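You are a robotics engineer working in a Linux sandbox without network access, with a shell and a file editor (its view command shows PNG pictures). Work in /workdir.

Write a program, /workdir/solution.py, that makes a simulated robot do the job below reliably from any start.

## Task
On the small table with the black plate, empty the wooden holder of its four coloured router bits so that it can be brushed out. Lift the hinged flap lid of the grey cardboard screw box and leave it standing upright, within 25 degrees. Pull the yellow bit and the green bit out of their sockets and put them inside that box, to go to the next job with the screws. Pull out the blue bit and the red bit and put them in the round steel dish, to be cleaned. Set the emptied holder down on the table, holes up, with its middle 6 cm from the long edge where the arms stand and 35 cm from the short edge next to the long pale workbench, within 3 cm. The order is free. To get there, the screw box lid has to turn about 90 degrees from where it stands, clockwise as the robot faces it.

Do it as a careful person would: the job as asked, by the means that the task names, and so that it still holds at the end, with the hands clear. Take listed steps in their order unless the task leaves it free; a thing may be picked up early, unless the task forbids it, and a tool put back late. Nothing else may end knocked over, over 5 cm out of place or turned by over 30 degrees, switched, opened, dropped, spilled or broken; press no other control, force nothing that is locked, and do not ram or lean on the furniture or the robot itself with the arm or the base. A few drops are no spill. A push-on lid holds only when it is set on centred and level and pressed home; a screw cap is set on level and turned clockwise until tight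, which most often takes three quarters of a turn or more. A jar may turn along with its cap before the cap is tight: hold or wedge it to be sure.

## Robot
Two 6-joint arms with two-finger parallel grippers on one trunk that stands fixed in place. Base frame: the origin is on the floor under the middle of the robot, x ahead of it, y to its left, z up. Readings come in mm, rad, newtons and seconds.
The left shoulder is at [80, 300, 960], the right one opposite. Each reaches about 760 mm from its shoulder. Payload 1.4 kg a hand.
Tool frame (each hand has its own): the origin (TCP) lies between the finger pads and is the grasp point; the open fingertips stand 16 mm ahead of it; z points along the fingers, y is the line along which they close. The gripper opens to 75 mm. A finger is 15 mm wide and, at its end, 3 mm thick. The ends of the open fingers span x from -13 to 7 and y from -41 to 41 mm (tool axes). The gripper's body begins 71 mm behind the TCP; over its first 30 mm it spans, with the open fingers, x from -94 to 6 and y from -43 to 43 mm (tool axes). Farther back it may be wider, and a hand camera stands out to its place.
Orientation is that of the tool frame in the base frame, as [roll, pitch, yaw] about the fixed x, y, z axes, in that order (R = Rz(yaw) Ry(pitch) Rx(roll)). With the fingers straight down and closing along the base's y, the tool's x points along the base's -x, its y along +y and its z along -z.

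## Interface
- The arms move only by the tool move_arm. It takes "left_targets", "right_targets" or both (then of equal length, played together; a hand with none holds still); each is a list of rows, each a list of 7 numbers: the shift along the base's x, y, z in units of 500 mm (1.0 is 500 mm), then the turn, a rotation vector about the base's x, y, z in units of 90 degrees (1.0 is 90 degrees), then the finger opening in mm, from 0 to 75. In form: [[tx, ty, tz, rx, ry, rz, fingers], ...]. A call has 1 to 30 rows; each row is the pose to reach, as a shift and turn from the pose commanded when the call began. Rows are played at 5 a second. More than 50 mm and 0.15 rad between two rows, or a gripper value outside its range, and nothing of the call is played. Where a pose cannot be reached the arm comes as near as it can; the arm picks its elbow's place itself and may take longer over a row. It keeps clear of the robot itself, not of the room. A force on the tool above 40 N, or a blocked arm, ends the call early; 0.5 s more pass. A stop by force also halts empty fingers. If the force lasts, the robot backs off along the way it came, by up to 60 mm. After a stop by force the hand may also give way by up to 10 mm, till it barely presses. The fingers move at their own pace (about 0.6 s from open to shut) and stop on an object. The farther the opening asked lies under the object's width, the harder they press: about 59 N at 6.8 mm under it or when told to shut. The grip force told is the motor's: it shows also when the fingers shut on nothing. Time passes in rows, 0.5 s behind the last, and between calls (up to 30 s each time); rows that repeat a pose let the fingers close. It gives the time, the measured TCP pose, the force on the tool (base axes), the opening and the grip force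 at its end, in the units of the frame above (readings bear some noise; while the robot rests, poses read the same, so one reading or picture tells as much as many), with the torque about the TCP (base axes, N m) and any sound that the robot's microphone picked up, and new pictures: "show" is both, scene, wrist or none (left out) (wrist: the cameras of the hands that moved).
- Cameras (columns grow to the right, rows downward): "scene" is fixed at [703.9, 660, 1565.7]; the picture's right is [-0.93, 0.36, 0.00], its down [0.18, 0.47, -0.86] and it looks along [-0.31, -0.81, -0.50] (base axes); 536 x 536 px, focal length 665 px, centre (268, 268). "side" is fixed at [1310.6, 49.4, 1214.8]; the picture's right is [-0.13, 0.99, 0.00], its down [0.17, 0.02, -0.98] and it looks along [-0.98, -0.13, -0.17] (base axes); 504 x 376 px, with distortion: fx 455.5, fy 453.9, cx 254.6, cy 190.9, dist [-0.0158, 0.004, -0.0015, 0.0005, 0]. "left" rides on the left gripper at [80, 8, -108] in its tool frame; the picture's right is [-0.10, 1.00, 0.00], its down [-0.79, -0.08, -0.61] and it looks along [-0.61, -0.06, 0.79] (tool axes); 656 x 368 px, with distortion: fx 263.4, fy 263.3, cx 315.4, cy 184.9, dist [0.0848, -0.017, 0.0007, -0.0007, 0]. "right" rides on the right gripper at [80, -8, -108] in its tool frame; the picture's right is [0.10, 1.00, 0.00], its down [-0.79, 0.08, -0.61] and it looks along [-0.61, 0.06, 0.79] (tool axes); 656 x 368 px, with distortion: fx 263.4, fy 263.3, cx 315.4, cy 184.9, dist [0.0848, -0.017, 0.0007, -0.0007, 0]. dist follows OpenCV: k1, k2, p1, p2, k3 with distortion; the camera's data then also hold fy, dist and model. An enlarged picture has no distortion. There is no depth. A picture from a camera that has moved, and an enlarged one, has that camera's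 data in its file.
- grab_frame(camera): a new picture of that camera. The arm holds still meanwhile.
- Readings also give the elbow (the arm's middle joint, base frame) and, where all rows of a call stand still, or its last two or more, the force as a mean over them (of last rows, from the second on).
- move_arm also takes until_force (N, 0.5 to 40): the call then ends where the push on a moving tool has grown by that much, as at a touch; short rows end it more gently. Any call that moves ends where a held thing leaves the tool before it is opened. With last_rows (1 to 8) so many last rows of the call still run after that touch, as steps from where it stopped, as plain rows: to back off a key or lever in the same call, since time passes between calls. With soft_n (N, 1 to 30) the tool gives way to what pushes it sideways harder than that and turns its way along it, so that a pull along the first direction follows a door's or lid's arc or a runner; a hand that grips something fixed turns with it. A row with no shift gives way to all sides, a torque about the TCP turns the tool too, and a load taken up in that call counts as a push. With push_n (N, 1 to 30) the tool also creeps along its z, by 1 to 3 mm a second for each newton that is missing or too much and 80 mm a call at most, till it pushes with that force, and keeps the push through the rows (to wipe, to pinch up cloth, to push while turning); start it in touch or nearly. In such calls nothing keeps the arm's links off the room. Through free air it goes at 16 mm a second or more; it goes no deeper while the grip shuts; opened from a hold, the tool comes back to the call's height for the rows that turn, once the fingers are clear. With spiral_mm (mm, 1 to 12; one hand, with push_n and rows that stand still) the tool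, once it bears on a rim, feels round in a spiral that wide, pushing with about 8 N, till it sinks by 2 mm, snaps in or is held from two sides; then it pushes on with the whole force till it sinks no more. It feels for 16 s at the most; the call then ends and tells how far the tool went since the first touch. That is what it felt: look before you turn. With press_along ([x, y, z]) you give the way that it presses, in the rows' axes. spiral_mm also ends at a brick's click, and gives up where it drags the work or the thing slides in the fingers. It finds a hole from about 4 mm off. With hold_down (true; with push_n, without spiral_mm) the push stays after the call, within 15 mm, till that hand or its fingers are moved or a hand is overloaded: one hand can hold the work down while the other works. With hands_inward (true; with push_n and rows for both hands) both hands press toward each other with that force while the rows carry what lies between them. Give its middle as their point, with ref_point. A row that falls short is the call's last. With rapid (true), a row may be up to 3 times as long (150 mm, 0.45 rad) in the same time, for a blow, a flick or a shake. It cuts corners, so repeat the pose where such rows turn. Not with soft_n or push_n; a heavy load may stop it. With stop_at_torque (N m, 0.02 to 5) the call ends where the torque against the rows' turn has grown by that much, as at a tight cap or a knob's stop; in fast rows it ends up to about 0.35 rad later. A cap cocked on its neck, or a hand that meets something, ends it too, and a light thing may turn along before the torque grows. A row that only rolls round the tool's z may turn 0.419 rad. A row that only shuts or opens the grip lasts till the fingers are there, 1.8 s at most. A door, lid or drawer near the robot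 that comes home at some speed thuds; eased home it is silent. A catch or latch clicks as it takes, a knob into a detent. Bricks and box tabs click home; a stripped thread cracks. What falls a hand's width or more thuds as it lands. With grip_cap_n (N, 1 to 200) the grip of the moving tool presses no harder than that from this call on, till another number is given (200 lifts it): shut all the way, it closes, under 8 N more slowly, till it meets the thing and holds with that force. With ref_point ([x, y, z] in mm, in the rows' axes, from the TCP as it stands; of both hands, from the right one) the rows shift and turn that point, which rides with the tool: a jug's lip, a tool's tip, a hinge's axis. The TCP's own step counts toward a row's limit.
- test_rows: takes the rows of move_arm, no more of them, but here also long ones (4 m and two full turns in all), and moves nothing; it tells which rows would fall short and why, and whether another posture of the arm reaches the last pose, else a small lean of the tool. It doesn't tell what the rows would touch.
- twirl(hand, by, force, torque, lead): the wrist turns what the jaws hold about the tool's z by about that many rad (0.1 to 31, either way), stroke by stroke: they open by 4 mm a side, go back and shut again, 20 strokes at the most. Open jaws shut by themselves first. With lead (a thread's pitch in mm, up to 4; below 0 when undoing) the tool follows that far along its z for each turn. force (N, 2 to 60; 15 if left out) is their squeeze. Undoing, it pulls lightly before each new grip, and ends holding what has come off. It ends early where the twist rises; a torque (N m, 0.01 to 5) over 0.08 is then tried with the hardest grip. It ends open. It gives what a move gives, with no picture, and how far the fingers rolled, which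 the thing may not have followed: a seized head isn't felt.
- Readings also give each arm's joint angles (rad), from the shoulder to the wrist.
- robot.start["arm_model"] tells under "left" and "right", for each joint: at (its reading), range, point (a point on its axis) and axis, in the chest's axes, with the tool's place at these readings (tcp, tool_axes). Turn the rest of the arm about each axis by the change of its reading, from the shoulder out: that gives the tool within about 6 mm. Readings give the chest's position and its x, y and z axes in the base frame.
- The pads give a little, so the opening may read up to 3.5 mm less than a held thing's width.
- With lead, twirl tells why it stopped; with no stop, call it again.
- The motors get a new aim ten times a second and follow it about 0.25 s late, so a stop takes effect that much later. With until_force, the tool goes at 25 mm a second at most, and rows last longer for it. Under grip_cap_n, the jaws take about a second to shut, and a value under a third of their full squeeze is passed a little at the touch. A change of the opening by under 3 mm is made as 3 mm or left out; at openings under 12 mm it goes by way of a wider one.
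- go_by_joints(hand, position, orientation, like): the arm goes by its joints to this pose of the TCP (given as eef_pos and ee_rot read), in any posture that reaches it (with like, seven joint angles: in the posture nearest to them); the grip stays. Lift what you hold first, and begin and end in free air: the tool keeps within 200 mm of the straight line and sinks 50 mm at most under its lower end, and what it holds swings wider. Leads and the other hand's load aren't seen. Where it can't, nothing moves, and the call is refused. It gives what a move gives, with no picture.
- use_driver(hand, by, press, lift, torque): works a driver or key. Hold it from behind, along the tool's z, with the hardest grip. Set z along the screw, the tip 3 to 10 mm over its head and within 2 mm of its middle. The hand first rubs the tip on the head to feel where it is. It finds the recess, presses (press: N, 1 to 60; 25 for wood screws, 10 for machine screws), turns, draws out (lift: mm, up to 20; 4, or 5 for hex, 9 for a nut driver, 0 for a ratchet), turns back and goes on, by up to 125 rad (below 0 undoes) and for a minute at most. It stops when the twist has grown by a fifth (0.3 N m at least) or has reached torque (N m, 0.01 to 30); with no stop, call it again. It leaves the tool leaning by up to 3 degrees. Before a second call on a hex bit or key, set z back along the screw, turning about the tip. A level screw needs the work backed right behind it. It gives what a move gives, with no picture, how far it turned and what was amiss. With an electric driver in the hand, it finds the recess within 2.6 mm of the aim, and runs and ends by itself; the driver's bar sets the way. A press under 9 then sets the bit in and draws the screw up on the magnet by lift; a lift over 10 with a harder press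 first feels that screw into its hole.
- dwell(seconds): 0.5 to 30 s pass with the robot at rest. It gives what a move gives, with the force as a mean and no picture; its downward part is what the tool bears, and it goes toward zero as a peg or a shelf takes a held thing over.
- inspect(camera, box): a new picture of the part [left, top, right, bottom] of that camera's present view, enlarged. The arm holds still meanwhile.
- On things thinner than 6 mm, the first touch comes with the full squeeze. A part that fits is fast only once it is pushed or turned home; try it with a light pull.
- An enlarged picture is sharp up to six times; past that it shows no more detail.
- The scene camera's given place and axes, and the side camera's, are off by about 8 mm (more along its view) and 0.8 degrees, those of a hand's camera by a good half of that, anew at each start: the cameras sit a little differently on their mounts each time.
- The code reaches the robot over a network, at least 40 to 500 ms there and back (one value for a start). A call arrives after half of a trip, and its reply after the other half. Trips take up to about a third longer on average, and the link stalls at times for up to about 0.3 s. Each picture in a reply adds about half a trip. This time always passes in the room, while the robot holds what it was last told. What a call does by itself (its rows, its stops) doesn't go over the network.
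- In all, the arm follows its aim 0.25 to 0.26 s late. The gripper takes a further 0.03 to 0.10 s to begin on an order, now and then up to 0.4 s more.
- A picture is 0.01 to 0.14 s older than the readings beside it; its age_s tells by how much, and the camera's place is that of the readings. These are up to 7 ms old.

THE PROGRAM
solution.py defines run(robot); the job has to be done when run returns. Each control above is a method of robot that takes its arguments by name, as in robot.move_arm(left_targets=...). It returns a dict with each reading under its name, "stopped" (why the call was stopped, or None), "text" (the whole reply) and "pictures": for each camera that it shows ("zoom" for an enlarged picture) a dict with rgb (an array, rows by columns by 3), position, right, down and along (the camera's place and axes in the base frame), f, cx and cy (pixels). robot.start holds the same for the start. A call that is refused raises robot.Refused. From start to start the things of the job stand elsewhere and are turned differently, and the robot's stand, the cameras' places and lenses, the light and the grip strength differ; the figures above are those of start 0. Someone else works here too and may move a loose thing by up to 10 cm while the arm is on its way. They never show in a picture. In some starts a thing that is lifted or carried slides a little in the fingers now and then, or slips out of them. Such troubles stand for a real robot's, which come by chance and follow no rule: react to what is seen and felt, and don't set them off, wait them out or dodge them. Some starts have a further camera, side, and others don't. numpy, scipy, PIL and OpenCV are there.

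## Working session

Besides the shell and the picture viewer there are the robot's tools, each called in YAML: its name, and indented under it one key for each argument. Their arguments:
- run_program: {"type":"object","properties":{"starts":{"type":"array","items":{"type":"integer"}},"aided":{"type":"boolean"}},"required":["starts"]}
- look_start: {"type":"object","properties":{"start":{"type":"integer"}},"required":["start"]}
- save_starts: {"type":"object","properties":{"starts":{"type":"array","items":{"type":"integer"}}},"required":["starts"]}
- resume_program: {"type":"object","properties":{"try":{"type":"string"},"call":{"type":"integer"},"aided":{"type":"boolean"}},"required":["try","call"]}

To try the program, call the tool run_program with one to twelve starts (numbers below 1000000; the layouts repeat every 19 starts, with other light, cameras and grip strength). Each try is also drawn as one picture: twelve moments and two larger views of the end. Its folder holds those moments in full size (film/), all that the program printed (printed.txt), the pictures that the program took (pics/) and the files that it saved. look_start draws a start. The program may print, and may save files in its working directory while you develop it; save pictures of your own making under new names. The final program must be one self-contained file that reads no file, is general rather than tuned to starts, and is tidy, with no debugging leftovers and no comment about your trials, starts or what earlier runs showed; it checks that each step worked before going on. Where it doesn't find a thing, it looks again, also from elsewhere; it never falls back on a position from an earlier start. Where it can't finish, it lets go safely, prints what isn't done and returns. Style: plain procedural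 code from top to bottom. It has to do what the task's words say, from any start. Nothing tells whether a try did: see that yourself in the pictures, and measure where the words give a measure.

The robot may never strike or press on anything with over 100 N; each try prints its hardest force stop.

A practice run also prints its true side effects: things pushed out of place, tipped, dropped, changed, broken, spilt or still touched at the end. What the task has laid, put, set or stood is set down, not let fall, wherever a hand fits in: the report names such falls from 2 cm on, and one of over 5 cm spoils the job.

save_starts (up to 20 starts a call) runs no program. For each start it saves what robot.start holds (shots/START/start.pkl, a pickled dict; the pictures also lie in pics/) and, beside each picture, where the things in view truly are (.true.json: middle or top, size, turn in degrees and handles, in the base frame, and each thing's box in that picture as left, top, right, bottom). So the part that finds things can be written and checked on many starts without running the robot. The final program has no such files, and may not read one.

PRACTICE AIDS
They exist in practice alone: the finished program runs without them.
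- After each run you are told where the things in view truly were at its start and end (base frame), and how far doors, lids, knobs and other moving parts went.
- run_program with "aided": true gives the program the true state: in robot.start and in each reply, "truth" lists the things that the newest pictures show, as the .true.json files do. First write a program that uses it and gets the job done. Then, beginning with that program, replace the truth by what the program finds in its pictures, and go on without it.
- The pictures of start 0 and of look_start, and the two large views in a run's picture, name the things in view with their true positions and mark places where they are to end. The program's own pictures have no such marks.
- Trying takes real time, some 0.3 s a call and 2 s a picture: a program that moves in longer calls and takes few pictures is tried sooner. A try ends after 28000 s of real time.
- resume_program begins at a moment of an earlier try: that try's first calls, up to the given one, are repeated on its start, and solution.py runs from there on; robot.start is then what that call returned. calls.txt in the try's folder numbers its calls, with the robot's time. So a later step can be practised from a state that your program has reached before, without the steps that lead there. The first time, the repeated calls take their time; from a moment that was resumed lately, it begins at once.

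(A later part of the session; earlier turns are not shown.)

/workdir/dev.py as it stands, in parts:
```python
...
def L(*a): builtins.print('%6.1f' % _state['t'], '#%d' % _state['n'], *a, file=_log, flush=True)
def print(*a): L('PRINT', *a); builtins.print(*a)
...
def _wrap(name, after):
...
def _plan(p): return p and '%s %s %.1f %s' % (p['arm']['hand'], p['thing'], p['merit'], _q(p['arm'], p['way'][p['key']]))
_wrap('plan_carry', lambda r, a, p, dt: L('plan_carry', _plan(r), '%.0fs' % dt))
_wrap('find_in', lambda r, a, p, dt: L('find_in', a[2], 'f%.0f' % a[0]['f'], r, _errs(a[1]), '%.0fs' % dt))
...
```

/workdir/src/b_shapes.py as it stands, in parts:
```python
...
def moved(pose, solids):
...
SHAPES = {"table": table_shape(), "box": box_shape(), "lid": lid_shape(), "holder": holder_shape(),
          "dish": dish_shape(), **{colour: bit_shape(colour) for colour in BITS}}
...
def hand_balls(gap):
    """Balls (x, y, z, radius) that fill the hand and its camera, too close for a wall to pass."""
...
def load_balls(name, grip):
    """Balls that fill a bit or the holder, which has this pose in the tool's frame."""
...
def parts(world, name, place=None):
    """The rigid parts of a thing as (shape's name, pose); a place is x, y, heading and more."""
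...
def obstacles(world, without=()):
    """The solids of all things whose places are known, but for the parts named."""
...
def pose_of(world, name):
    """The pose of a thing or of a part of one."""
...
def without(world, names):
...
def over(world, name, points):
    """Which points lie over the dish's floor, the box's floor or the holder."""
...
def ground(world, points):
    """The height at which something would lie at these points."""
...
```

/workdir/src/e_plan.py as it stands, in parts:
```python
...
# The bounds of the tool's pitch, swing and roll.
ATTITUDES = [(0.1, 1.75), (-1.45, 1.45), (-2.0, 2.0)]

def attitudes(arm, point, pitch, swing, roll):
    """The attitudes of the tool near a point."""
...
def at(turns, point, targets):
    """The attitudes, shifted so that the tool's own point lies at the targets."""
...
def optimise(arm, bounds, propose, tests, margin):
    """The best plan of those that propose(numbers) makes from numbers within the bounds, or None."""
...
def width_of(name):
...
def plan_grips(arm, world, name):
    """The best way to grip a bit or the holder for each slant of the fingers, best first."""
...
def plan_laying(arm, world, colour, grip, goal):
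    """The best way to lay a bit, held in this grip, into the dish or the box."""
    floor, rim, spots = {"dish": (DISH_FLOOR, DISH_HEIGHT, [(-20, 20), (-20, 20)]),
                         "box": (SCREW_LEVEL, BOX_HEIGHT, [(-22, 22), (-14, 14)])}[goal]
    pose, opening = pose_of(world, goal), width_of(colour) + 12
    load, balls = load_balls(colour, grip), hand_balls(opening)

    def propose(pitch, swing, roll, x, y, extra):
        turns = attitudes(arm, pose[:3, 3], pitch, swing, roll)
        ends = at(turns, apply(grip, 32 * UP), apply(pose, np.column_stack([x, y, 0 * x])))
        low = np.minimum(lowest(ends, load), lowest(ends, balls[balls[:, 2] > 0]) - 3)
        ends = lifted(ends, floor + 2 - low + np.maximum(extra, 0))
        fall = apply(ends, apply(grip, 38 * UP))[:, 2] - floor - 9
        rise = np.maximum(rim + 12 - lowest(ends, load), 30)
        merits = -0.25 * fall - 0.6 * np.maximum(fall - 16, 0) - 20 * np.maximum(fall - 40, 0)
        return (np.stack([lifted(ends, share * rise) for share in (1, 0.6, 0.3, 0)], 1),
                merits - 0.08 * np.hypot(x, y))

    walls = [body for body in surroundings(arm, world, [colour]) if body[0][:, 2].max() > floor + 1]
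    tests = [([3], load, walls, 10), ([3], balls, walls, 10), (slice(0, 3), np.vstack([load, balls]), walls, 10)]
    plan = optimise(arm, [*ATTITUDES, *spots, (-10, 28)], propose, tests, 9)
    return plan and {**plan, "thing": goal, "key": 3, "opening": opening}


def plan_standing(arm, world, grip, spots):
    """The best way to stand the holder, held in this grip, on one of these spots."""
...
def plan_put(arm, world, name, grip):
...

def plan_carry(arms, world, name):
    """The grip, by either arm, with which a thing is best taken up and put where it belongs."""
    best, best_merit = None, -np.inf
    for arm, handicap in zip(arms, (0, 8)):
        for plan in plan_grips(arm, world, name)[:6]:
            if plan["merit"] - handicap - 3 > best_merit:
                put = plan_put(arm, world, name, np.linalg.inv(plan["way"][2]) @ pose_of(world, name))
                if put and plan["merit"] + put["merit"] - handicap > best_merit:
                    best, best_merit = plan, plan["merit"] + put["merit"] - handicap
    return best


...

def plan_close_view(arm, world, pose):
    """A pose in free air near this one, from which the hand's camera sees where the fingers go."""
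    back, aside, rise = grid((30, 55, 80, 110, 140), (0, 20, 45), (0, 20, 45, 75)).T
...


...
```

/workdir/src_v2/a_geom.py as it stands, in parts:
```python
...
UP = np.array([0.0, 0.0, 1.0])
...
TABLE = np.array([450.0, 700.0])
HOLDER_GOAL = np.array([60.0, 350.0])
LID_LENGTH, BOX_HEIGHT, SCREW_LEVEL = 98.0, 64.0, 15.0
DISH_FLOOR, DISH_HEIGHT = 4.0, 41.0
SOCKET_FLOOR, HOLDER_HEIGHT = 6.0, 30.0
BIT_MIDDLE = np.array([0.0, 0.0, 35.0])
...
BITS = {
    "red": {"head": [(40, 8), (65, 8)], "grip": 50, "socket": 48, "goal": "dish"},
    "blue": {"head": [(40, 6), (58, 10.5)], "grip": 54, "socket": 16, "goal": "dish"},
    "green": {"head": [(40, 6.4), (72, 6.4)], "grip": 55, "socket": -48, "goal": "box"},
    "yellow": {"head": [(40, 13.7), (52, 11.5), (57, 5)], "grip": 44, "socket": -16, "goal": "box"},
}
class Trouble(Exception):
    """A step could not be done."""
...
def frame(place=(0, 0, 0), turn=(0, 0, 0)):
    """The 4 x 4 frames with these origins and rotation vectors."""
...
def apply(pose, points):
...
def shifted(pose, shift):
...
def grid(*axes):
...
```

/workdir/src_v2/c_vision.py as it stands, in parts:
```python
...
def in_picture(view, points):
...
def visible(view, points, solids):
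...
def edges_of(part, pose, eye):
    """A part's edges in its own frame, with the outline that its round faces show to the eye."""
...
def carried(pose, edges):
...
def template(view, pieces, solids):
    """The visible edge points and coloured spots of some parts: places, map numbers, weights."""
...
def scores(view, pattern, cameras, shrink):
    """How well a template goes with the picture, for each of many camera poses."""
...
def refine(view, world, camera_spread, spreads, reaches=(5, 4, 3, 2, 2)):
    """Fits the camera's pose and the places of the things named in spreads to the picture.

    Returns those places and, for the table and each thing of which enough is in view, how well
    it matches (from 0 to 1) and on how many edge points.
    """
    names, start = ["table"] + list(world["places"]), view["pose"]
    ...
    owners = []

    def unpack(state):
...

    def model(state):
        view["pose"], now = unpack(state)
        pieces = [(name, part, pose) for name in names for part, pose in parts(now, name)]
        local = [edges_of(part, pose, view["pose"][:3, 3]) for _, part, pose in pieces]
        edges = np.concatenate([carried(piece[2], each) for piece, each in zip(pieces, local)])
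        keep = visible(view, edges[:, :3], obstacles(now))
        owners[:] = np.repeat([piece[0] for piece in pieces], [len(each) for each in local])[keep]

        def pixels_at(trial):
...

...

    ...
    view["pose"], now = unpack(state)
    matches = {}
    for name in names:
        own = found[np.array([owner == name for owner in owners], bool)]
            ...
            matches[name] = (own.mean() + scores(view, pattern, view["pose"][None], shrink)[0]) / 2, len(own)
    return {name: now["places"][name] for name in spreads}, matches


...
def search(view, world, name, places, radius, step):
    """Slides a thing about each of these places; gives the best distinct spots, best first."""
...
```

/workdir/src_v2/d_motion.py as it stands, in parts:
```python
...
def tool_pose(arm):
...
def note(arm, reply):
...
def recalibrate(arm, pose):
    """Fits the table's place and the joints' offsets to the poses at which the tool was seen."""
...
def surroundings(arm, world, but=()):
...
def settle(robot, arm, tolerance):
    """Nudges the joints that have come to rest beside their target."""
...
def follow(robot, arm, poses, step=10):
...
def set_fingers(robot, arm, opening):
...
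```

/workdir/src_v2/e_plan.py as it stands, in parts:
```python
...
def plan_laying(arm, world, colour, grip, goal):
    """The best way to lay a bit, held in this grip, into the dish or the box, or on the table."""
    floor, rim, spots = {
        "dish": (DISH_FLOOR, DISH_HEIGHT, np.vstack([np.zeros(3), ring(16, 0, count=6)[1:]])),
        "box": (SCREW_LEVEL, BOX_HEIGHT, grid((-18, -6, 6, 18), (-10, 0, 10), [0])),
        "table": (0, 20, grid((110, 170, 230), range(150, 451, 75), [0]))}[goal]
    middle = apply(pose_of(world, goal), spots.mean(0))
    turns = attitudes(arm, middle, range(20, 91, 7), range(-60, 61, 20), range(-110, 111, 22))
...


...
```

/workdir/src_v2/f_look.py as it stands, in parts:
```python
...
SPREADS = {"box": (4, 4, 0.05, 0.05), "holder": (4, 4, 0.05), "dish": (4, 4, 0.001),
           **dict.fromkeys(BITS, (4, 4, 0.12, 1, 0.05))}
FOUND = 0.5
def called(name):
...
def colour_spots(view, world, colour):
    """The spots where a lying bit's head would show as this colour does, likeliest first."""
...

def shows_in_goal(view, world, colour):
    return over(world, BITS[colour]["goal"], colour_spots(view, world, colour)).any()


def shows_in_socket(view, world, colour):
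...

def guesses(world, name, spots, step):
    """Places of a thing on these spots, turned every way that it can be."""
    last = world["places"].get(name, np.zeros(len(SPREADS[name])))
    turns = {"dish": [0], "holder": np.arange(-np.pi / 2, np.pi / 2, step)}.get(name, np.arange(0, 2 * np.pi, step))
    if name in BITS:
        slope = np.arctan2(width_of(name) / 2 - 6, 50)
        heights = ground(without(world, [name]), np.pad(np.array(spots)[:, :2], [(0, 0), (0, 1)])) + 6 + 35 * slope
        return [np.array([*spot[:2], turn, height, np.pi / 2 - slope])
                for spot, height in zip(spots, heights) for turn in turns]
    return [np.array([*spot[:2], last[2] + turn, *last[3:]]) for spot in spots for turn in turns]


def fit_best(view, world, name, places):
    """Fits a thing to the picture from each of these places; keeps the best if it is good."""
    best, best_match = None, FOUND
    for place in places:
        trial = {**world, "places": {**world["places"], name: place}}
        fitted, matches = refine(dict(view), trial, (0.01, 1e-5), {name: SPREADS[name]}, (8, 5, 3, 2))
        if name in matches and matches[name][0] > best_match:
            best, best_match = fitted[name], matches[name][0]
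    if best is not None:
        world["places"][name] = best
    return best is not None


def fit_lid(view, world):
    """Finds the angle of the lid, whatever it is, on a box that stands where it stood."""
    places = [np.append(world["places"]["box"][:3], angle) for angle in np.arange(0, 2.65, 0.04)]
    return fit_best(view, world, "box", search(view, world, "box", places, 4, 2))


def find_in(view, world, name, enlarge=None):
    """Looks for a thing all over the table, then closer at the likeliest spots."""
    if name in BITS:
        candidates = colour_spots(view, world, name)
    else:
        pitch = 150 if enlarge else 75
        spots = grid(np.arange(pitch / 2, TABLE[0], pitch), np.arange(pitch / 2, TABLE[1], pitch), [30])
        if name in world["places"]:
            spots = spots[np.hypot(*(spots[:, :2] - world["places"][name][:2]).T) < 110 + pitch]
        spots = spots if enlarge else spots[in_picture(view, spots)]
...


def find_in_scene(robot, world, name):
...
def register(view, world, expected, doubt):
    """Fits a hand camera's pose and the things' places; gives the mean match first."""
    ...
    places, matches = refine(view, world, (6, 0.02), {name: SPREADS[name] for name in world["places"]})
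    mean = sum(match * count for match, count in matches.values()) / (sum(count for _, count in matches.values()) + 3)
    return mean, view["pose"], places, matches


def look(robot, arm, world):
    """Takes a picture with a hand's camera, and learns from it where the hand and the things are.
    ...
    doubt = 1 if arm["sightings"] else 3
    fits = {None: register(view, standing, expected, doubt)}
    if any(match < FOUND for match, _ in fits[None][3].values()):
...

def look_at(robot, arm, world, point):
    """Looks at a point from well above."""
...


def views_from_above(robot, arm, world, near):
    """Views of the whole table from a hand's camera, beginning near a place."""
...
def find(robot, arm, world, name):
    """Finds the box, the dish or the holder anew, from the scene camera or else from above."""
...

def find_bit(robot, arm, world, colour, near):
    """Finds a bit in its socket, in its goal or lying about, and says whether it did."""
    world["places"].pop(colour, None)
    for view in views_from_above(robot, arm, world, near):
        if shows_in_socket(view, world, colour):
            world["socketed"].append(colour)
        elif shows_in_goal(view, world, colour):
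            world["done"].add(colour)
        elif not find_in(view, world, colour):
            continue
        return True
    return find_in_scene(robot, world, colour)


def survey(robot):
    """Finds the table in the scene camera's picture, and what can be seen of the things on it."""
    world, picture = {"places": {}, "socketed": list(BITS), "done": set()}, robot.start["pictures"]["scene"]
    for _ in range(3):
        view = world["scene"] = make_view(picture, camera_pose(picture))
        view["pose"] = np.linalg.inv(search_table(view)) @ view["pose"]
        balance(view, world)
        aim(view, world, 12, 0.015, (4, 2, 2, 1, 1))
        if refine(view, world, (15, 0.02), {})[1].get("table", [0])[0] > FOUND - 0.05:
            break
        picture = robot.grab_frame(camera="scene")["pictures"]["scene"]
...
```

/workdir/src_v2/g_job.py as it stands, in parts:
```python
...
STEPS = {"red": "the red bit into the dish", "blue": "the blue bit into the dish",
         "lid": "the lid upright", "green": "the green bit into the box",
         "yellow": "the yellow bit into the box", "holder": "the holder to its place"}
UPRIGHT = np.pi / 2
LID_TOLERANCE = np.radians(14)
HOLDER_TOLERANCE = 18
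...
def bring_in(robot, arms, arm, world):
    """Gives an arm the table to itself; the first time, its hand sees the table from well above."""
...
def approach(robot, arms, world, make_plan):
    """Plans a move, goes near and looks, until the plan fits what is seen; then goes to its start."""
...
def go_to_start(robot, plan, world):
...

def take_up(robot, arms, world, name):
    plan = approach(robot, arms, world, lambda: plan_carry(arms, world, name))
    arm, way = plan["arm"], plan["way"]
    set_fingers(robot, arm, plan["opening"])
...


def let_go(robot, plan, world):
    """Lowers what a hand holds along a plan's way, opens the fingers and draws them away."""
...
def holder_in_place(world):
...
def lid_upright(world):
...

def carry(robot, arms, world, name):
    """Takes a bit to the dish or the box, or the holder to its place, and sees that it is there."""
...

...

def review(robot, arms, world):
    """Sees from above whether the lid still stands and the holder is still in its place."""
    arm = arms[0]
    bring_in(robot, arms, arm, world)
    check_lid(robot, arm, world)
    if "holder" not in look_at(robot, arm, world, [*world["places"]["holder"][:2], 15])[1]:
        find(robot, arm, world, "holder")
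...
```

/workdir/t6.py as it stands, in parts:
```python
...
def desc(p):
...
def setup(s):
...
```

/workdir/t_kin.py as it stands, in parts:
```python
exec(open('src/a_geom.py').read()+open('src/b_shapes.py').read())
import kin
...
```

```bash
cd /workdir && python - <<'E'
s=open('src/e_plan.py').read()
a=s.index('def plan_carry(');b=s.index('def plan_close_view')
s=s[:a]+'''def plan_taking(arms, world, name, plan_use):
    """The grip, by either arm, with which a thing is best taken up for what plan_use plans."""
    best, best_merit = None, -np.inf
    for arm, handicap in zip(arms, (0, 8)):
        for plan in plan_grips(arm, world, name)[:6]:
            if plan["merit"] - handicap - 3 > best_merit:
                use = plan_use(arm, world, name, np.linalg.inv(plan["way"][2]) @ pose_of(world, name))
                if use and plan["merit"] + use["merit"] - handicap > best_merit:
                    best, best_merit = plan, plan["merit"] + use["merit"] - handicap
    return best


def plan_push(arm, world, tip, pusher, rest, opening):
    """The best way to push the lid upright with the balls of a pusher that ends in this tip."""
    place, balls = world["places"]["box"], np.vstack([pusher, rest])
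    sense = np.sign(UPRIGHT - place[3])
    angles = np.linspace(place[3], UPRIGHT + 0.07 * sense, int(abs(UPRIGHT - place[3]) / 0.2) + 3)
    lids = np.array([parts(world, "box", [*place[:3], angle])[1][1] for angle in angles])

    def propose(pitch, swing, roll, across, hook, entry):
        turns, way, sinks = attitudes(arm, lids[0, :3, 3], pitch, swing, roll), [], []
        edge = LID_LENGTH - np.interp(across, [-40, -20, -12, 0, 12], [3.5, 0, 0, 6, 0])
        for lid, share in zip(lids, np.clip(angles / 0.6, 0, 1)):
            depth = hook + share * (22 - hook)
            tips = at(turns, tip, apply(lid, np.column_stack([edge - depth, across, 0 * edge])))
            along, aside, above = np.moveaxis(apply(np.linalg.inv(lid) @ tips, pusher[:, :3]), -1, 0)
            under = (along - pusher[:, 3] < LID_LENGTH) & (along > -20) & (np.abs(aside) - pusher[:, 3] < 42)
            sinks.append(np.where(under, sense * above + pusher[:, 3], 0).max(-1))
            way.append(frame(np.outer(-sense * sinks[-1], lid[:3, 2])) @ tips)
        start, back = shifted(way[0], -7 * sense * lids[0, :3, 2]), shifted(way[-1], -15 * sense * lids[-1, :3, 2])
        before = frame(np.outer(hook + 10, lids[0, :3, 0])) @ start
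        outside = frame(28 * (np.outer(np.cos(entry), lids[0, :3, 0]) + np.outer(np.sin(entry), UP))) @ before
        merits = -0.3 * sinks[0] - 0.15 * np.max(sinks, axis=0) - 0.15 * (16 - hook) ** 2 - 0.002 * across ** 2
        return np.stack([outside, before, start, *way, back, shifted(back, 35 * lids[-1, :3, 0])], 1), merits

    solids = surroundings(arm, world, ["lid"])
    tests = [([2], balls, solids, 0), ([0], balls + [0, 0, 0, 6], surroundings(arm, world), 0),
             (slice(1, None), balls, solids, 0)]
    tests += [([index], rest, moved(lid, SHAPES["lid"]["solids"]), 0)
              for index, lid in enumerate([lids[0], lids[0], *lids, lids[-1], lids[-1]], 1)]
    plan = optimise(arm, [*ATTITUDES, (-32, 32), (7, 16), (0, 1.2)], propose, tests, 8)
    return plan and {**plan, "thing": "box", "key": 2, "opening": opening}


def plan_finger_push(arm, world):
    """The best way to push the lid upright with the shut fingers, or with one of the open ones."""
    plans = []
    for opening, side in ((0, 0), (70, -1), (70, 1)):
        balls = hand_balls(opening)
        pushing = (balls[:, 2] > -60) & (side * balls[:, 1] >= 0)
        tip = np.array([1, side * opening / 2, 16])
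        plans.append(plan_push(arm, world, tip, balls[pushing], balls[~pushing], opening))
    return max(filter(None, plans), key=lambda plan: plan["merit"], default=None)


def plan_shank_push(arm, world, colour, grip):
    """The best way to push the lid upright with the shank of a bit that is held in this grip."""
    gone = {**without(world, [colour]), "socketed": [each for each in world["socketed"] if each != colour]}
    return plan_push(arm, gone, grip[:3, 3], load_balls(colour, grip), hand_balls(width_of(colour)), 0)


'''+s[b:]
s=s.replace('ATTITUDES = [(0.1, 1.75), (-1.45, 1.45), (-2.0, 2.0)]','ATTITUDES = [(0.1, 1.75), (-1.4, 1.4), (-2.0, 2.0)]')
open('src/e_plan.py','w').write(s)
s=open('src/a_geom.py').read()
s=s.replace("LID_LENGTH, BOX_HEIGHT, SCREW_LEVEL = 98.0, 64.0, 15.0\n","LID_LENGTH, BOX_HEIGHT, SCREW_LEVEL = 98.0, 64.0, 15.0\nUPRIGHT = np.pi / 2\n")
open('src/a_geom.py','w').write(s)
s=open('src/g_job.py').read()
s=s.replace("UPRIGHT = np.pi / 2\n","")
open('src/g_job.py','w').write(s)
E
cat > t17.py <<'E'
exec(open('t6.py').read().split("if __name__")[0])
for s in map(int,sys.argv[1:]):
    w,arms=setup(s);arm=arms[0];t0=time.time()
    w['socketed']=['green','yellow']
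    print(s,'finger',desc(plan_finger_push(arm,w)))
    for g in plan_grips(arm,w,'green'):
        grip=np.linalg.inv(g['way'][2])@pose_of(w,'green')
        p=plan_shank_push(arm,w,'green',grip);d=desc(p)
        if p: d+=' foot%s tcp%s'%(apply(np.linalg.inv(pose_of(w,'box'))@p['way'][2],grip[:3,3]).round(),apply(np.linalg.inv(pose_of(w,'box')),p['way'][2][:3,3]).round())
        w2={**w,'places':{**w['places'],'box':np.append(w['places']['box'][:3],1.6)}}
        print('   sl%.0f'%np.degrees(np.arccos(-grip[2,2])),desc(g),'|',d,'|',desc(plan_put(arm,w2,'green',grip)),flush=True)
E
python t17.py 3 15 14
```

```text
3 finger NONE
   sl25 r m-1 p14 s-21 r-54 | NONE | r m-17 p43 s-14 r2
   sl35 r m-1 p19 s-30 r-55 | NONE | r m-15 p38 s-52 r-47
   sl45 r m-2 p13 s-43 r-71 | r m-19 p76 s-64 r54 foot[32. 12. 44.] tcp[ 58. -33.  62.] | r m-17 p43 s-54 r-40
   sl55 r m-2 p22 s-52 r-62 | r m-8 p83 s-67 r65 foot[28. 11. 45.] tcp[ 63. -28.  60.] | r m-15 p41 s-13 r21
   sl65 r m-2 p27 s-62 r-59 | r m-8 p88 s-67 r76 foot[25. -3. 47.] tcp[ 66. -36.  57.] | r m-16 p41 s-31 r-10
   sl15 r m-3 p11 s-10 r-40 | NONE | r m-14 p44 s-31 r-41
15 finger NONE
   sl25 r m-1 p14 s-21 r-54 | NONE | r m-16 p51 s-30 r-28
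   sl35 r m-1 p19 s-30 r-55 | NONE | r m-16 p57 s-30 r-20
   sl45 r m-2 p13 s-43 r-71 | r m-22 p80 s-51 r63 foot[32. 11. 45.] tcp[ 59. -34.  61.] | r m-17 p60 s-38 r-24
   sl55 r m-2 p22 s-52 r-62 | r m-14 p87 s-53 r64 foot[25. 11. 42.] tcp[ 59. -28.  60.] | r m-17 p57 s-25 r5
   sl65 r m-2 p27 s-62 r-59 | r m-8 p88 s-47 r69 foot[26. 10. 45.] tcp[ 63. -25.  61.] | r m-17 p56 s-33 r-8
   sl15 r m-3 p11 s-10 r-40 | NONE | r m-23 p49 s-31 r-27
14 finger r m-14 p69 s54 r-51
   sl25 r m-1 p14 s-21 r-54 | r m-10 p57 s56 r-57 foot[ 29. -11.  45.] tcp[67. 28. 63.] | r m-15 p55 s6 r-2
   sl35 r m-1 p19 s-30 r-55 | r m-6 p51 s43 r-77 foot[ 26. -10.  46.] tcp[63. 29. 61.] | r m-16 p49 s34 r39
   sl45 r m-2 p13 s-43 r-71 | r m-5 p48 s39 r-94 foot[ 28. -13.  50.] tcp[66. 26. 55.] | r m-16 p46 s-5 r-40
   sl55 r m-2 p22 s-52 r-62 | r m-4 p55 s35 r-90 foot[ 24. -23.  51.] tcp[67. 11. 54.] | r m-15 p49 s7 r-30
   sl65 r m-2 p27 s-62 r-59 | r m-3 p61 s33 r-85 foot[22. -5. 51.] tcp[68. 22. 53.] | r m-14 p47 s-2 r-38
   sl15 r m-3 p11 s-10 r-40 | r m-13 p54 s56 r-57 foot[ 28. -14.  43.] tcp[59. 30. 62.] | r m-14 p47 s9 r6
```

```bash
cd /workdir && python - <<'E'
def sub(f,a,b,new):
    s=open(f).read();i=s.index(a);j=s.index(b,i) if b else len(s);open(f,'w').write(s[:i]+new+s[j:])
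def rep(f,old,new):
    s=open(f).read();assert old in s,old;open(f,'w').write(s.replace(old,new))
C,E_,F,G='src/c_vision.py','src/e_plan.py','src/f_look.py','src/g_job.py'
rep(C,'''    Returns those places and, for the table and each thing of which enough is in view, how well
    it matches (from 0 to 1) and on how many edge points.
''','''    Returns those places and, for the table, the lid and each thing of which enough is in view,
    how well it matches (from 0 to 1) and on how many edge points.
''')
rep(C,'''        pieces = [(name, part, pose) for name in names for part, pose in parts(now, name)]
        local = [edges_of(part, pose, view["pose"][:3, 3]) for _, part, pose in pieces]
        edges = np.concatenate([carried(piece[2], each) for piece, each in zip(pieces, local)])
        keep = visible(view, edges[:, :3], obstacles(now))
        owners[:] = np.repeat([piece[0] for piece in pieces], [len(each) for each in local])[keep]
''','''        pieces = [piece for name in names for piece in parts(now, name)]
        local = [edges_of(part, pose, view["pose"][:3, 3]) for part, pose in pieces]
        edges = np.concatenate([carried(pose, each) for (_, pose), each in zip(pieces, local)])
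        keep = visible(view, edges[:, :3], obstacles(now))
        owners[:] = np.repeat([part for part, _ in pieces], [len(each) for each in local])[keep]
''')
sub(C,'    matches = {}\n    for name in names:','    return {name: now["places"][name] for name in spreads}','''    matches, groups = {}, {name: parts(now, name) for name in names}
    if "box" in groups:
        groups["lid"] = groups["box"][1:]
    for name, pieces in groups.items():
        own = found[np.array([owner in dict(pieces) for owner in owners], bool)]
        if len(own) >= 25:
            pattern = template(view, pieces, obstacles(now))
            shrink = 1 if view["f"] < 1.2 * np.linalg.norm(pattern[0].mean(0) - view["pose"][:3, 3]) else 2
            matches[name] = (own.mean() + scores(view, pattern, view["pose"][None], shrink)[0]) / 2, len(own)
''')
rep(E_,'''into the dish or the box."""
    floor, rim, spots = {"dish": (DISH_FLOOR, DISH_HEIGHT, [(-20, 20), (-20, 20)]),
                         "box": (SCREW_LEVEL, BOX_HEIGHT, [(-22, 22), (-14, 14)])}[goal]
''','''into the dish or the box, or on the table."""
    floor, rim, spots = {"dish": (DISH_FLOOR, DISH_HEIGHT, [(-20, 20), (-20, 20)]),
                         "box": (SCREW_LEVEL, BOX_HEIGHT, [(-22, 22), (-14, 14)]),
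                         "table": (0, 0, [(110, 280), (150, 450)])}[goal]
    middle = np.mean(spots, axis=1)
''')
rep(E_,'attitudes(arm, pose[:3, 3], pitch, swing, roll)','attitudes(arm, apply(pose, [*middle, 0]), pitch, swing, roll)')
rep(E_,'merits - 0.08 * np.hypot(x, y))','merits - 0.08 * np.hypot(x - middle[0], y - middle[1]))')
sub(F,'def guesses(','def find_in(','''def guesses(world, name, spots, step):
    """Places of a thing on these spots, turned every way that it can be."""
    last = world["places"].get(name, np.zeros(len(SPREADS[name])))
    turns = last[2] + np.arange(0, {"dish": step, "holder": np.pi}.get(name, 2 * np.pi), step)
    if name == "holder":
        turns[turns > last[2] + np.pi / 2] -= np.pi
    if name == "box":
        lids = np.linspace(last[3], 0, round(abs(last[3]) / 0.8) + 1)
        return [np.array([*spot[:2], turn, lid]) for spot in spots for turn in turns for lid in lids]
    if name in BITS:
        slope = np.arctan2(width_of(name) / 2 - 6, 50)
        heights = ground(without(world, [name]), np.array(spots)[:, :3]) + 6 + 35 * slope
        return [np.array([*spot[:2], turn, height, np.pi / 2 - slope])
                for spot, height in zip(spots, heights) for turn in turns]
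    return [np.array([*spot[:2], turn]) for spot in spots for turn in turns]


def well_in_view(view, world, name):
    """Whether a thing is on the table, and most of each of its parts in the picture."""
    shares = [in_picture(view, apply(pose, SHAPES[part]["edges"][:, :3])).mean()
              for part, pose in parts(world, name) if part == name or part == "lid"]
    return min(shares) > 0.6 and np.all(np.abs(world["places"][name][:2] - TABLE / 2) < TABLE / 2)


def fit_best(view, world, name, places):
    """Fits a thing to the picture from each of these places; keeps the best if it is good."""
    best, best_match = None, FOUND
    for place in places:
        trial = {**world, "places": {**world["places"], name: place}}
        fitted, matches = refine(dict(view), trial, (0.01, 1e-5), {name: SPREADS[name]}, (8, 5, 3, 2))
        match = matches.get(name, [0])[0]
        if name == "box":
            match = min(match, matches.get("lid", [0])[0] + 0.05)
        if match > best_match and well_in_view(view, trial, name):
            best, best_match = fitted[name], match
    if best is not None:
        world["places"][name] = best
    return best is not None


def fit_lid(view, world):
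    """Finds the angle of the lid, whatever it is, on a box that stands where it stood."""
    places = [np.append(world["places"]["box"][:3], angle) for angle in np.arange(0, 2.65, 0.04)]
    return fit_best(view, world, "box", search(view, world, "box", places, 4, 2))


''')
rep(F,'''    mean = sum(match * count for match, count in matches.values()) / (sum(count for _, count in matches.values()) + 3)
    return mean, view["pose"], places, matches
''','''    match, count = np.array([(0, 3), *(matches[name] for name in matches if name != "lid")]).T
    return np.average(match, weights=count), view["pose"], places, matches
''')
sub(F,'    fits = {None: register(','def look_at(','''    fits = [register(view, standing, expected, doubt)]
    first = {name: each for name, each in fits[0][3].items() if name != "lid"}
    if any(match < FOUND for match, _ in first.values()):
        fits += [register(view, without(standing, [name]), expected, doubt) for name in first if name != "table"]
    mean, view["pose"], places, matches = max(fits, key=lambda fit: fit[0])
    if mean < FOUND - 0.03:
        return None, set()
    recalibrate(arm, view["pose"] @ np.linalg.inv(arm["mount"]))
    seen = {name for name, (match, _) in matches.items() if match > FOUND}
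    world["places"].update({name: place for name, place in places.items() if name in seen})
    for name, (match, count) in first.items():
        if name not in seen and name != "table" and count >= 50:
            if name == "box" and fit_lid(view, world) or find_in(view, world, name):
                seen.add(name)
            elif match < FOUND - 0.05 or name not in matches:
                find_in_scene(robot, world, name)
    return view, seen


''')
sub(F,'def find_bit(','def survey(','''def find_bit(robot, arm, world, colour, near):
    """Finds a bit in its socket, in its goal or lying about, and says whether it did."""
    world["places"].pop(colour, None)
    if colour in world["socketed"]:
        world["socketed"].remove(colour)
    for view in views_from_above(robot, arm, world, near):
        if shows_in_socket(view, world, colour):
            world["socketed"].append(colour)
            return True
        if shows_in_goal(view, world, colour):
            world["done"].add(colour)
            return True
        if find_in(view, world, colour):
            break
    else:
        if not find_in_scene(robot, world, colour):
            return False
    if in_goal(world, colour, pose_of(world, colour)[None] @ [*BIT_MIDDLE, 1]):
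        del world["places"][colour]
        world["done"].add(colour)
    return True


''')
rep(F,'''def shows_in_goal(view, world, colour):
    return over(world, BITS[colour]["goal"], colour_spots(view, world, colour)).any()
''','''def in_goal(world, colour, points):
    """Whether one of these points lies down in the dish or the box that a bit belongs in."""
    return (over(world, BITS[colour]["goal"], points[:, :3]) & (points[:, 2] < BOX_HEIGHT)).any()


def shows_in_goal(view, world, colour):
    return in_goal(world, colour, colour_spots(view, world, colour))
''')
rep(F,'pose_of(world, colour)[None] @ [*BIT_MIDDLE, 1]','apply(pose_of(world, colour), [BIT_MIDDLE])')
rep(F,'points[:, :3]) & (points[:, 2] < BOX_HEIGHT)','points) & (points[:, 2] < BOX_HEIGHT)')
rep(G,'''def take_up(robot, arms, world, name):
    plan = approach(robot, arms, world, lambda: plan_carry(arms, world, name))
''','''def take_up(robot, arms, world, name, plan_use):
    """Grips a bit or the holder in a way that suits what plan_use plans, and lifts it."""
    plan = approach(robot, arms, world, lambda: plan_taking(arms, world, name, plan_use))
''')
sub(G,'def carry(','def review(','''def loaded(arms):
    return next((arm for arm in arms if arm["load"]), None)


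def at_hand(world, colour):
    return colour in world["socketed"] or colour in world["places"]


def carry(robot, arms, world, name):
    """Takes a bit to the dish or the box, or the holder to its place, and sees that it is there."""
    def make_plan():
        if name in BITS and BITS[name]["goal"] == "box" and not lid_upright(world):
            world["done"].discard("lid")
            raise Trouble("the lid no longer stands upright")
        return plan_put(arm, world, *arm["load"])

    if not loaded(arms):
        take_up(robot, arms, world, name, plan_put)
    arm = loaded(arms)
    let_go(robot, approach(robot, arms, world, make_plan), world)
    view, seen = look(robot, arm, world)
    if name == "holder":
        if name not in seen:
            find(robot, arm, world, name)
        if not holder_in_place(world):
            raise Trouble("the holder stands beside its place")
    elif view is None or not shows_in_goal(view, world, name):
        if find_bit(robot, arm, world, name, world["places"][BITS[name]["goal"]][:2]):
            return
        print(f"{called(name)} was let go in the {BITS[name]['goal']} and is nowhere else to be seen")
    world["done"].add(name)


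def check_lid(robot, arm, world):
    for _ in range(3):
        view, _ = look_at(robot, arm, world, apply(pose_of(world, "box"), [-35, 0, 85]))
        if view is not None and fit_lid(view, world):
            return
    find(robot, arm, world, "box")


def stand_lid(robot, arms, world):
    """Hooks under the lid's edge and swings it up, or back if it is too far open.

    Where the box faces away so that no finger fits under the edge, the shank of a bit that is to
    go into the box reaches round instead.
    """
    def make_plan():
        if loaded(arms):
            return plan_shank_push(loaded(arms), world, *loaded(arms)["load"])
        return plan_finger_push(arms[0], world) or plan_finger_push(arms[1], world)

    if not loaded(arms) and (make_plan() or {"merit": -np.inf})["merit"] < -18:
        for colour in ("green", "yellow"):
            if at_hand(world, colour) and plan_taking(arms, world, colour, plan_shank_push):
                take_up(robot, arms, world, colour, plan_shank_push)
                break
    plan = approach(robot, arms, world, make_plan)
    arm, way = plan["arm"], plan["way"]
    set_fingers(robot, arm, plan["opening"])
    go_to_start(robot, plan, world)
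    settle(robot, arm, 4)
    follow(robot, arm, way[1:2], 7)
    settle(robot, arm, 2)
    world["places"]["box"] = np.append(world["places"]["box"][:3], UPRIGHT)
    follow(robot, arm, way[2:], 8)
    check_lid(robot, arm, world)
    if not lid_upright(world):
        raise Trouble(f"the lid stands at {np.degrees(world['places']['box'][3]):.0f} degrees")
    world["done"].add("lid")


def recover(robot, arms, world, step):
    """After a step has gone wrong: draws clear, and finds out where things are now."""
    arm = max(arms, key=lambda arm: np.abs(arm["target"] - arm["home"]).max())
    near, unsure = np.clip(tool_pose(arm)[:2, 3], 60, TABLE - 60), {step, *arm["load"][:1]}
    note(arm, robot.dwell(seconds=2))
    if arm["gap"] < 6:
        arm["load"] = ()
    elif not arm["load"] and arm["opening"] == 0:
        set_fingers(robot, arm, min(arm["gap"] + 12, 75))
    _, seen = look_at(robot, arm, world, [*near, 20])
    for name in unsure - {*arm["load"][:1]}:
        if name == "lid":
            check_lid(robot, arm, world)
        elif name in BITS and not find_bit(robot, arm, world, name, near):
            print(f"{called(name)} is nowhere to be seen")
        elif name == "holder" and name not in seen:
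            find(robot, arm, world, name)


def set_aside(robot, arms, world):
    """Puts down what a hand still holds: a bit in the dish if it can, else on the table."""
    arm = loaded(arms)
    if arm:
        name, grip = arm["load"]
        if name == "holder":
            plan = plan_standing(arm, world, grip, grid(range(50, 251, 50), range(100, 551, 50)))
        else:
            plan = plan_laying(arm, world, name, grip, "dish") or plan_laying(arm, world, name, grip, "table")
        if plan is None:
            raise Trouble(f"there is no room to put {called(name)} down")
        let_go(robot, plan, world)
        recover(robot, arms, world, name)


def can_begin(arms, world, step):
    if step in world["done"]:
        return False
    if step not in BITS:
        return step == "lid" or not world["socketed"]
    held = any(arm["load"][:1] == (step,) for arm in arms)
    return (held or at_hand(world, step)) and (BITS[step]["goal"] == "dish" or "lid" in world["done"])


def attempt(robot, arms, world, step):
    """Tries a step a few times."""
    for _ in range(4):
        if not can_begin(arms, world, step):
            break
        try:
            if loaded(arms) and loaded(arms)["load"][0] not in (("green", "yellow") if step == "lid" else [step]):
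                set_aside(robot, arms, world)
            if step == "lid":
                stand_lid(robot, arms, world)
            else:
                carry(robot, arms, world, step)
        except (Trouble, robot.Refused) as trouble:
            print(f"{STEPS[step]}: {trouble}")
            recover(robot, arms, world, step)


''')
rep(G,'''    arm = arms[0]
    bring_in(robot, arms, arm, world)
    check_lid''','''    arm = arms[0]
    set_aside(robot, arms, world)
    bring_in(robot, arms, arm, world)
    check_lid''')
rep('dev.py',"_wrap('plan_carry', lambda r, a, p, dt: L('plan_carry', _plan(r), '%.0fs' % dt))","_wrap('plan_taking', lambda r, a, p, dt: L('plan_taking', _plan(r), '%.0fs' % dt))")
E
./build.sh; cat > lg.sh <<'E'
#!/bin/bash
# usage: lg.sh rundir [width]  -> log without motion lines
grep -v -E '^\s*[0-9.]+ #[0-9]+   (follow|settle|set_fingers|travel)' runs/$1/log.txt | cut -c1-${2:-200}
E
chmod +x lg.sh
```

```text
(no output)
```

run_program:
  starts: [3,15,14,8]
  aided: true

```text
start 3: the program ran to its end; ended at 283 s after 135 calls; force stops 0; side effects: none; picture: runs/009_start3/film.png
truly, at the start (base frame, mm): screw box lid middle [620.0, -191.0, 945.0], turned to -0.0 degrees (shut 0.0, open 150.0); cove router bit middle [489.0, -121.0, 914.0], turned -50.0 degrees; screw box middle [628.0, -195.0, 912.0], turned 64.0 degrees; flush trim router bit middle [489.0, -153.0, 922.0], turned -30.0 degrees; dovetail router bit middle [489.0, -89.0, 915.0], turned -70.0 degrees; steel parts dish middle [564.0, 124.0, 901.0], turned -42.0 degrees; straight router bit middle [489.0, -57.0, 918.0], turned -90.0 degrees; router bit holder middle [489.0, -105.0, 895.0], turned -90.0 degrees; router table front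 edge top [400.0, 100.0, 880.0], turned -90.0 degrees; front left corner plate screw middle [488.0, 245.0, 873.0], slid to -0.0 (shut 0.0, open 8.0); thick pine board middle [540.0, -560.0, 897.0], turned -87.0 degrees; front right middle plate screw middle [487.0, 53.0, 873.0], slid to -0.0 (shut 0.0, open 8.0); cream driver bit middle [707.0, 233.0, 909.0], turned to -0.0 degrees (shut 0.0, open 360.0)
truly, at the end (base frame, mm): screw box lid middle [573.0, -168.0, 993.0], turned to 93.7 degrees (shut 0.0, open 150.0); cove router bit middle [625.0, -207.0, 905.0], turned -41.0 degrees; screw box middle [628.0, -195.0, 912.0], turned 64.0 degrees; flush trim router bit middle [661.0, -185.0, 910.0], turned -91.0 degrees; dovetail router bit middle [567.0, 129.0, 892.0], turned 170.0 degrees; steel parts dish middle [564.0, 124.0, 901.0], turned -42.0 degrees; straight router bit middle [591.0, 140.0, 892.0], turned 30.0 degrees; router bit holder middle [406.0, 88.0, 895.0], turned -110.0 degrees; router table front edge top [400.0, 100.0, 880.0], turned -90.0 degrees; front left corner plate screw middle [488.0, 245.0, 873.0], slid to -0.0 (shut 0.0, open 8.0); front right corner plate screw middle [487.0, -43.0, 873.0], slid to -0.0 (shut 0.0, open 8.0); thick pine board middle [540.0, -560.0, 897.0], turned -87.0 degrees; front right middle plate screw middle [487.0, 53.0, 873.0], slid to -0.0 (shut 0.0, open 8.0); right side plate screw middle [600.0, -43.0, 873.0], slid to -0.0 (shut 0.0, open 8.0)
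truly, parts that move: screw box lid turns from 0 (shut) to 150 (open) degrees: -0 at the start, -0 to 93.7 on the way, 93.7 at the end; front left corner plate screw slides from 0 (shut) to 8 (open) mm: -0 at the start, -0 to -0 on the way, -0 at the end; front right middle plate screw slides from 0 (shut) to 8 (open) mm: -0 at the start, -0 to -0 on the way, -0 at the end; cream driver bit turns from 0 (shut) to 360 (open) degrees: -0 at the start, -0 to -0 on the way, -0 at the end; front left middle plate screw slides from 0 (shut) to 8 (open) mm: -0 at the start, -0 to -0 on the way, -0 at the end; left side plate screw slides from 0 (shut) to 8 (open) mm: -0 at the start, -0 to -0 on the way, -0 at the end; back left corner plate screw slides from 0 (shut) to 8 (open) mm: 3 at the start, 3 to 3 on the way, 3 at the end; right side plate screw slides from 0 (shut) to 8 (open) mm: -0 at the start, -0 to -0 on the way, -0 at the end
the holder to its place: the right arm is held 13 mm off its way
all done

start 15: the program ran to its end; ended at 1281 s after 576 calls; force stops 0; side effects: screw box tipped; screw box on the floor; spilled 242 ml or g; screw box was pushed out of place; screw box was dropped, not set down; something was spilt; picture: runs/009_start15/film.png
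truly, at the start (base frame, mm): screw box lid middle [676.0, -180.0, 945.0], turned to -0.0 degrees (shut 0.0, open 150.0); cove router bit middle [489.0, -121.0, 914.0], turned -50.0 degrees; screw box middle [683.0, -185.0, 912.0], turned 52.0 degrees; flush trim router bit middle [489.0, -153.0, 922.0], turned -30.0 degrees; dovetail router bit middle [489.0, -89.0, 915.0], turned -70.0 degrees; steel parts dish middle [604.0, 24.0, 901.0], turned 88.0 degrees; straight router bit middle [489.0, -57.0, 918.0], turned -90.0 degrees; router bit holder middle [489.0, -105.0, 895.0], turned -90.0 degrees; router table front edge top [400.0, 100.0, 880.0], turned -90.0 degrees; thick pine board middle [540.0, -560.0, 897.0], turned -87.0 degrees; front right middle plate screw middle [487.0, 53.0, 873.0], slid to -0.0 (shut 0.0, open 8.0); pencil middle [635.0, -600.0, 884.0], turned -86.0 degrees; cream driver bit middle [707.0, 233.0, 909.0], turned to -0.0 degrees (shut 0.0, open 360.0); grey rag middle [767.0, -517.0, 908.0], its own corners [[732.0, -454.0, 885.0], [831.0, -526.0, 887.0], [672.0, -630.0, 915.0], [804.0, -493.0, 944.0]], 20% lying open
truly, at the end (base frame, mm): screw box lid middle [763.0, -544.0, 72.0], turned to 80.6 degrees (shut 0.0, open 150.0); cove router bit middle [488.0, -121.0, 914.0], turned -49.0 degrees; screw box middle [799.0, -457.0, 59.0], turned -23.0 degrees; flush trim router bit middle [599.0, 27.0, 890.0], turned 46.0 degrees; dovetail router bit middle [635.0, 13.0, 901.0], turned 34.0 degrees; steel parts dish middle [604.0, 24.0, 901.0], turned 88.0 degrees; straight router bit middle [626.0, 29.0, 892.0], turned 54.0 degrees; router bit holder middle [488.0, -105.0, 895.0], turned -89.0 degrees; router table front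 edge top [400.0, 100.0, 880.0], turned -90.0 degrees; front left middle plate screw middle [488.0, 149.0, 873.0], slid to -0.0 (shut 0.0, open 8.0); thick pine board middle [540.0, -560.0, 897.0], turned -87.0 degrees; front right middle plate screw middle [487.0, 53.0, 873.0], slid to -0.0 (shut 0.0, open 8.0); left side plate screw middle [599.0, 245.0, 873.0], slid to -0.0 (shut 0.0, open 8.0); pencil middle [635.0, -600.0, 884.0], turned -86.0 degrees
truly, parts that move: screw box lid turns from 0 (shut) to 150 (open) degrees: -0 at the start, -0 to 105.9 on the way, 80.6 at the end; front right middle plate screw slides from 0 (shut) to 8 (open) mm: -0 at the start, -0 to -0 on the way, -0 at the end; cream driver bit turns from 0 (shut) to 360 (open) degrees: -0 at the start, -0 to -0 on the way, -0 at the end; right side plate screw slides from 0 (shut) to 8 (open) mm: -0 at the start, -0 to -0 on the way, -0 at the end; back right corner plate screw slides from 0 (shut) to 8 (open) mm: -0 at the start, -0 to -0 on the way, -0 at the end; back left corner plate screw slides from 0 (shut) to 8 (open) mm: 3 at the start, 3 to 3 on the way, 3 at the end; cream driver trigger slides from 0 (shut) to 8 (open) mm: -0 at the start, -0 to -0 on the way, -0 at the end; back right middle plate screw slides from 0 (shut) to 8 (open) mm: -0 at the start, -0 to -0 on the way, -0 at the end
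the green bit into the box: the box was not found
the green bit into the box: the lid no longer stands upright
the lid upright: the lid stands at 49 degrees
the lid upright: the lid stands at 54 degrees
the lid upright: the lid stands at 54 degrees
the lid upright: the lid stands at 54 degrees
the lid upright: the lid stands at 43 degrees
the lid upright: the lid stands at 40 degrees
the lid upright: the lid stands at 50 degrees
the lid upright: the lid stands at 54 degrees
not done: the lid upright; the green bit into the box; the yellow bit into the box; the holder to its place

start 14: the program ran to its end; ended at 247 s after 149 calls; force stops 0; side effects: screw box was pushed out of place; picture: runs/009_start14/film.png
truly, at the start (base frame, mm): screw box lid middle [653.0, -146.0, 945.0], turned to -0.0 degrees (shut 0.0, open 150.0); cove router bit middle [489.0, -121.0, 914.0], turned -50.0 degrees; screw box middle [653.0, -137.0, 912.0], turned 179.0 degrees; flush trim router bit middle [489.0, -153.0, 922.0], turned -30.0 degrees; dovetail router bit middle [489.0, -89.0, 915.0], turned -70.0 degrees; steel parts dish middle [560.0, 135.0, 901.0], turned 41.0 degrees; straight router bit middle [489.0, -57.0, 918.0], turned -90.0 degrees; router bit holder middle [489.0, -105.0, 895.0], turned -90.0 degrees; router table front edge top [400.0, 100.0, 880.0], turned -90.0 degrees; thick pine board middle [540.0, -560.0, 897.0], turned -87.0 degrees; front right middle plate screw middle [487.0, 53.0, 873.0], slid to -0.0 (shut 0.0, open 8.0); pencil middle [635.0, -600.0, 884.0], turned -86.0 degrees; cream driver bit middle [707.0, 233.0, 909.0], turned to -0.0 degrees (shut 0.0, open 360.0); grey rag middle [767.0, -517.0,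 908.0], its own corners [[732.0, -454.0, 885.0], [831.0, -526.0, 887.0], [672.0, -630.0, 915.0], [804.0, -493.0, 944.0]], 20% lying open
truly, at the end (base frame, mm): screw box lid middle [710.0, -193.0, 993.0], turned to 89.1 degrees (shut 0.0, open 150.0); cove router bit middle [713.0, -98.0, 904.0], turned 59.0 degrees; screw box middle [707.0, -135.0, 912.0], turned -177.0 degrees; flush trim router bit middle [703.0, -129.0, 900.0], turned -119.0 degrees; dovetail router bit middle [570.0, 168.0, 892.0], turned 63.0 degrees; steel parts dish middle [560.0, 135.0, 901.0], turned 41.0 degrees; straight router bit middle [576.0, 143.0, 892.0], turned -114.0 degrees; router bit holder middle [419.0, 101.0, 895.0], turned -91.0 degrees; router table front edge top [400.0, 100.0, 880.0], turned -90.0 degrees; front right corner plate screw middle [487.0, -43.0, 873.0], slid to -0.0 (shut 0.0, open 8.0); thick pine board middle [540.0, -560.0, 897.0], turned -87.0 degrees; front right middle plate screw middle [487.0, 53.0, 873.0], slid to -0.0 (shut 0.0, open 8.0); right side plate screw middle [600.0, -43.0, 873.0], slid to -0.0 (shut 0.0, open 8.0); pencil middle [635.0, -600.0, 884.0], turned -86.0 degrees
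truly, parts that move: screw box lid turns from 0 (shut) to 150 (open) degrees: -0 at the start, -0 to 89.1 on the way, 89.1 at the end; front right middle plate screw slides from 0 (shut) to 8 (open) mm: -0 at the start, -0 to -0 on the way, -0 at the end; cream driver bit turns from 0 (shut) to 360 (open) degrees: -0 at the start, -0 to -0 on the way, -0 at the end; front left corner plate screw slides from 0 (shut) to 8 (open) mm: -0 at the start, -0 to -0 on the way, -0 at the end; front left middle plate screw slides from 0 (shut) to 8 (open) mm: -0 at the start, -0 to -0 on the way, -0 at the end; left side plate screw slides from 0 (shut) to 8 (open) mm: -0 at the start, -0 to -0 on the way, -0 at the end; right side plate screw slides from 0 (shut) to 8 (open) mm: -0 at the start, -0 to -0 on the way, -0 at the end; back right corner plate screw slides from 0 (shut) to 8 (open) mm: -0 at the start, -0 to -0 on the way, -0 at the end
the yellow bit into the box: the right arm stopped short: stopped in row 1 (right hand): the arm was blocked; the commanded pose is now the measured one
the yellow bit into the box: the right arm stopped short: stopped in row 1 (right hand): the arm was blocked; the commanded pose is now the measured one
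the yellow bit into the box: the right arm stopped short: None
all done

start 8: the program ran to its end; ended at 195 s after 120 calls; force stops 0; side effects: none; picture: runs/009_start8/film.png
truly, at the start (base frame, mm): screw box lid middle [745.0, -195.0, 945.0], turned to -0.0 degrees (shut 0.0, open 150.0); cove router bit middle [489.0, -121.0, 914.0], turned -50.0 degrees; screw box middle [739.0, -189.0, 912.0], turned -135.0 degrees; flush trim router bit middle [489.0, -153.0, 922.0], turned -30.0 degrees; dovetail router bit middle [489.0, -89.0, 915.0], turned -70.0 degrees; steel parts dish middle [639.0, 76.0, 901.0], turned -163.0 degrees; straight router bit middle [489.0, -57.0, 918.0], turned -90.0 degrees; router bit holder middle [489.0, -105.0, 895.0], turned -90.0 degrees; router table front edge top [400.0, 100.0, 880.0], turned -90.0 degrees; front left corner plate screw middle [488.0, 245.0, 873.0], slid to -0.0 (shut 0.0, open 8.0); thick pine board middle [540.0, -560.0, 897.0], turned -87.0 degrees; front right middle plate screw middle [487.0, 53.0, 873.0], slid to -0.0 (shut 0.0, open 8.0); pencil middle [635.0, -600.0, 884.0], turned -86.0 degrees; cream driver bit middle [707.0, 233.0, 909.0], turned to -0.0 degrees (shut 0.0, open 360.0); grey rag middle [767.0, -517.0, 908.0], its own corners [[732.0, -454.0, 885.0], [831.0, -526.0, 887.0], [672.0, -630.0, 915.0], [804.0, -493.0, 944.0]], 20% lying open
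truly, at the end (base frame, mm): screw box lid middle [781.0, -231.0, 993.0], turned to 91.2 degrees (shut 0.0, open 150.0); cove router bit middle [741.0, -192.0, 911.0], turned -102.0 degrees; screw box middle [739.0, -189.0, 912.0], turned -135.0 degrees; flush trim router bit middle [747.0, -181.0, 901.0], turned 9.0 degrees; dovetail router bit middle [649.0, 106.0, 892.0], turned 71.0 degrees; steel parts dish middle [640.0, 76.0, 901.0], turned -163.0 degrees; straight router bit middle [657.0, 67.0, 892.0], turned 110.0 degrees; router bit holder middle [417.0, 101.0, 895.0], turned -69.0 degrees; router table front edge top [400.0, 100.0, 880.0], turned -90.0 degrees; front left corner plate screw middle [488.0, 245.0, 873.0], slid to -0.0 (shut 0.0, open 8.0); front right corner plate screw middle [487.0, -43.0, 873.0], slid to -0.0 (shut 0.0, open 8.0); thick pine board middle [540.0, -560.0, 897.0], turned -87.0 degrees; front right middle plate screw middle [487.0, 53.0, 873.0], slid to -0.0 (shut 0.0, open 8.0); pencil middle [635.0, -600.0, 884.0], turned -86.0 degrees
truly, parts that move: screw box lid turns from 0 (shut) to 150 (open) degrees: -0 at the start, -0 to 91.2 on the way, 91.2 at the end; front left corner plate screw slides from 0 (shut) to 8 (open) mm: -0 at the start, -0 to -0 on the way, -0 at the end; front right middle plate screw slides from 0 (shut) to 8 (open) mm: -0 at the start, -0 to -0 on the way, -0 at the end; cream driver bit turns from 0 (shut) to 360 (open) degrees: -0 at the start, -0 to -0 on the way, -0 at the end; front left middle plate screw slides from 0 (shut) to 8 (open) mm: -0 at the start, -0 to -0 on the way, -0 at the end; right side plate screw slides from 0 (shut) to 8 (open) mm: -0 at the start, -0 to -0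 on the way, -0 at the end; back right corner plate screw slides from 0 (shut) to 8 (open) mm: -0 at the start, -0 to -0 on the way, -0 at the end; cream driver trigger slides from 0 (shut) to 8 (open) mm: -0 at the start, -0 to -0 on the way, -0 at the end
all done
```

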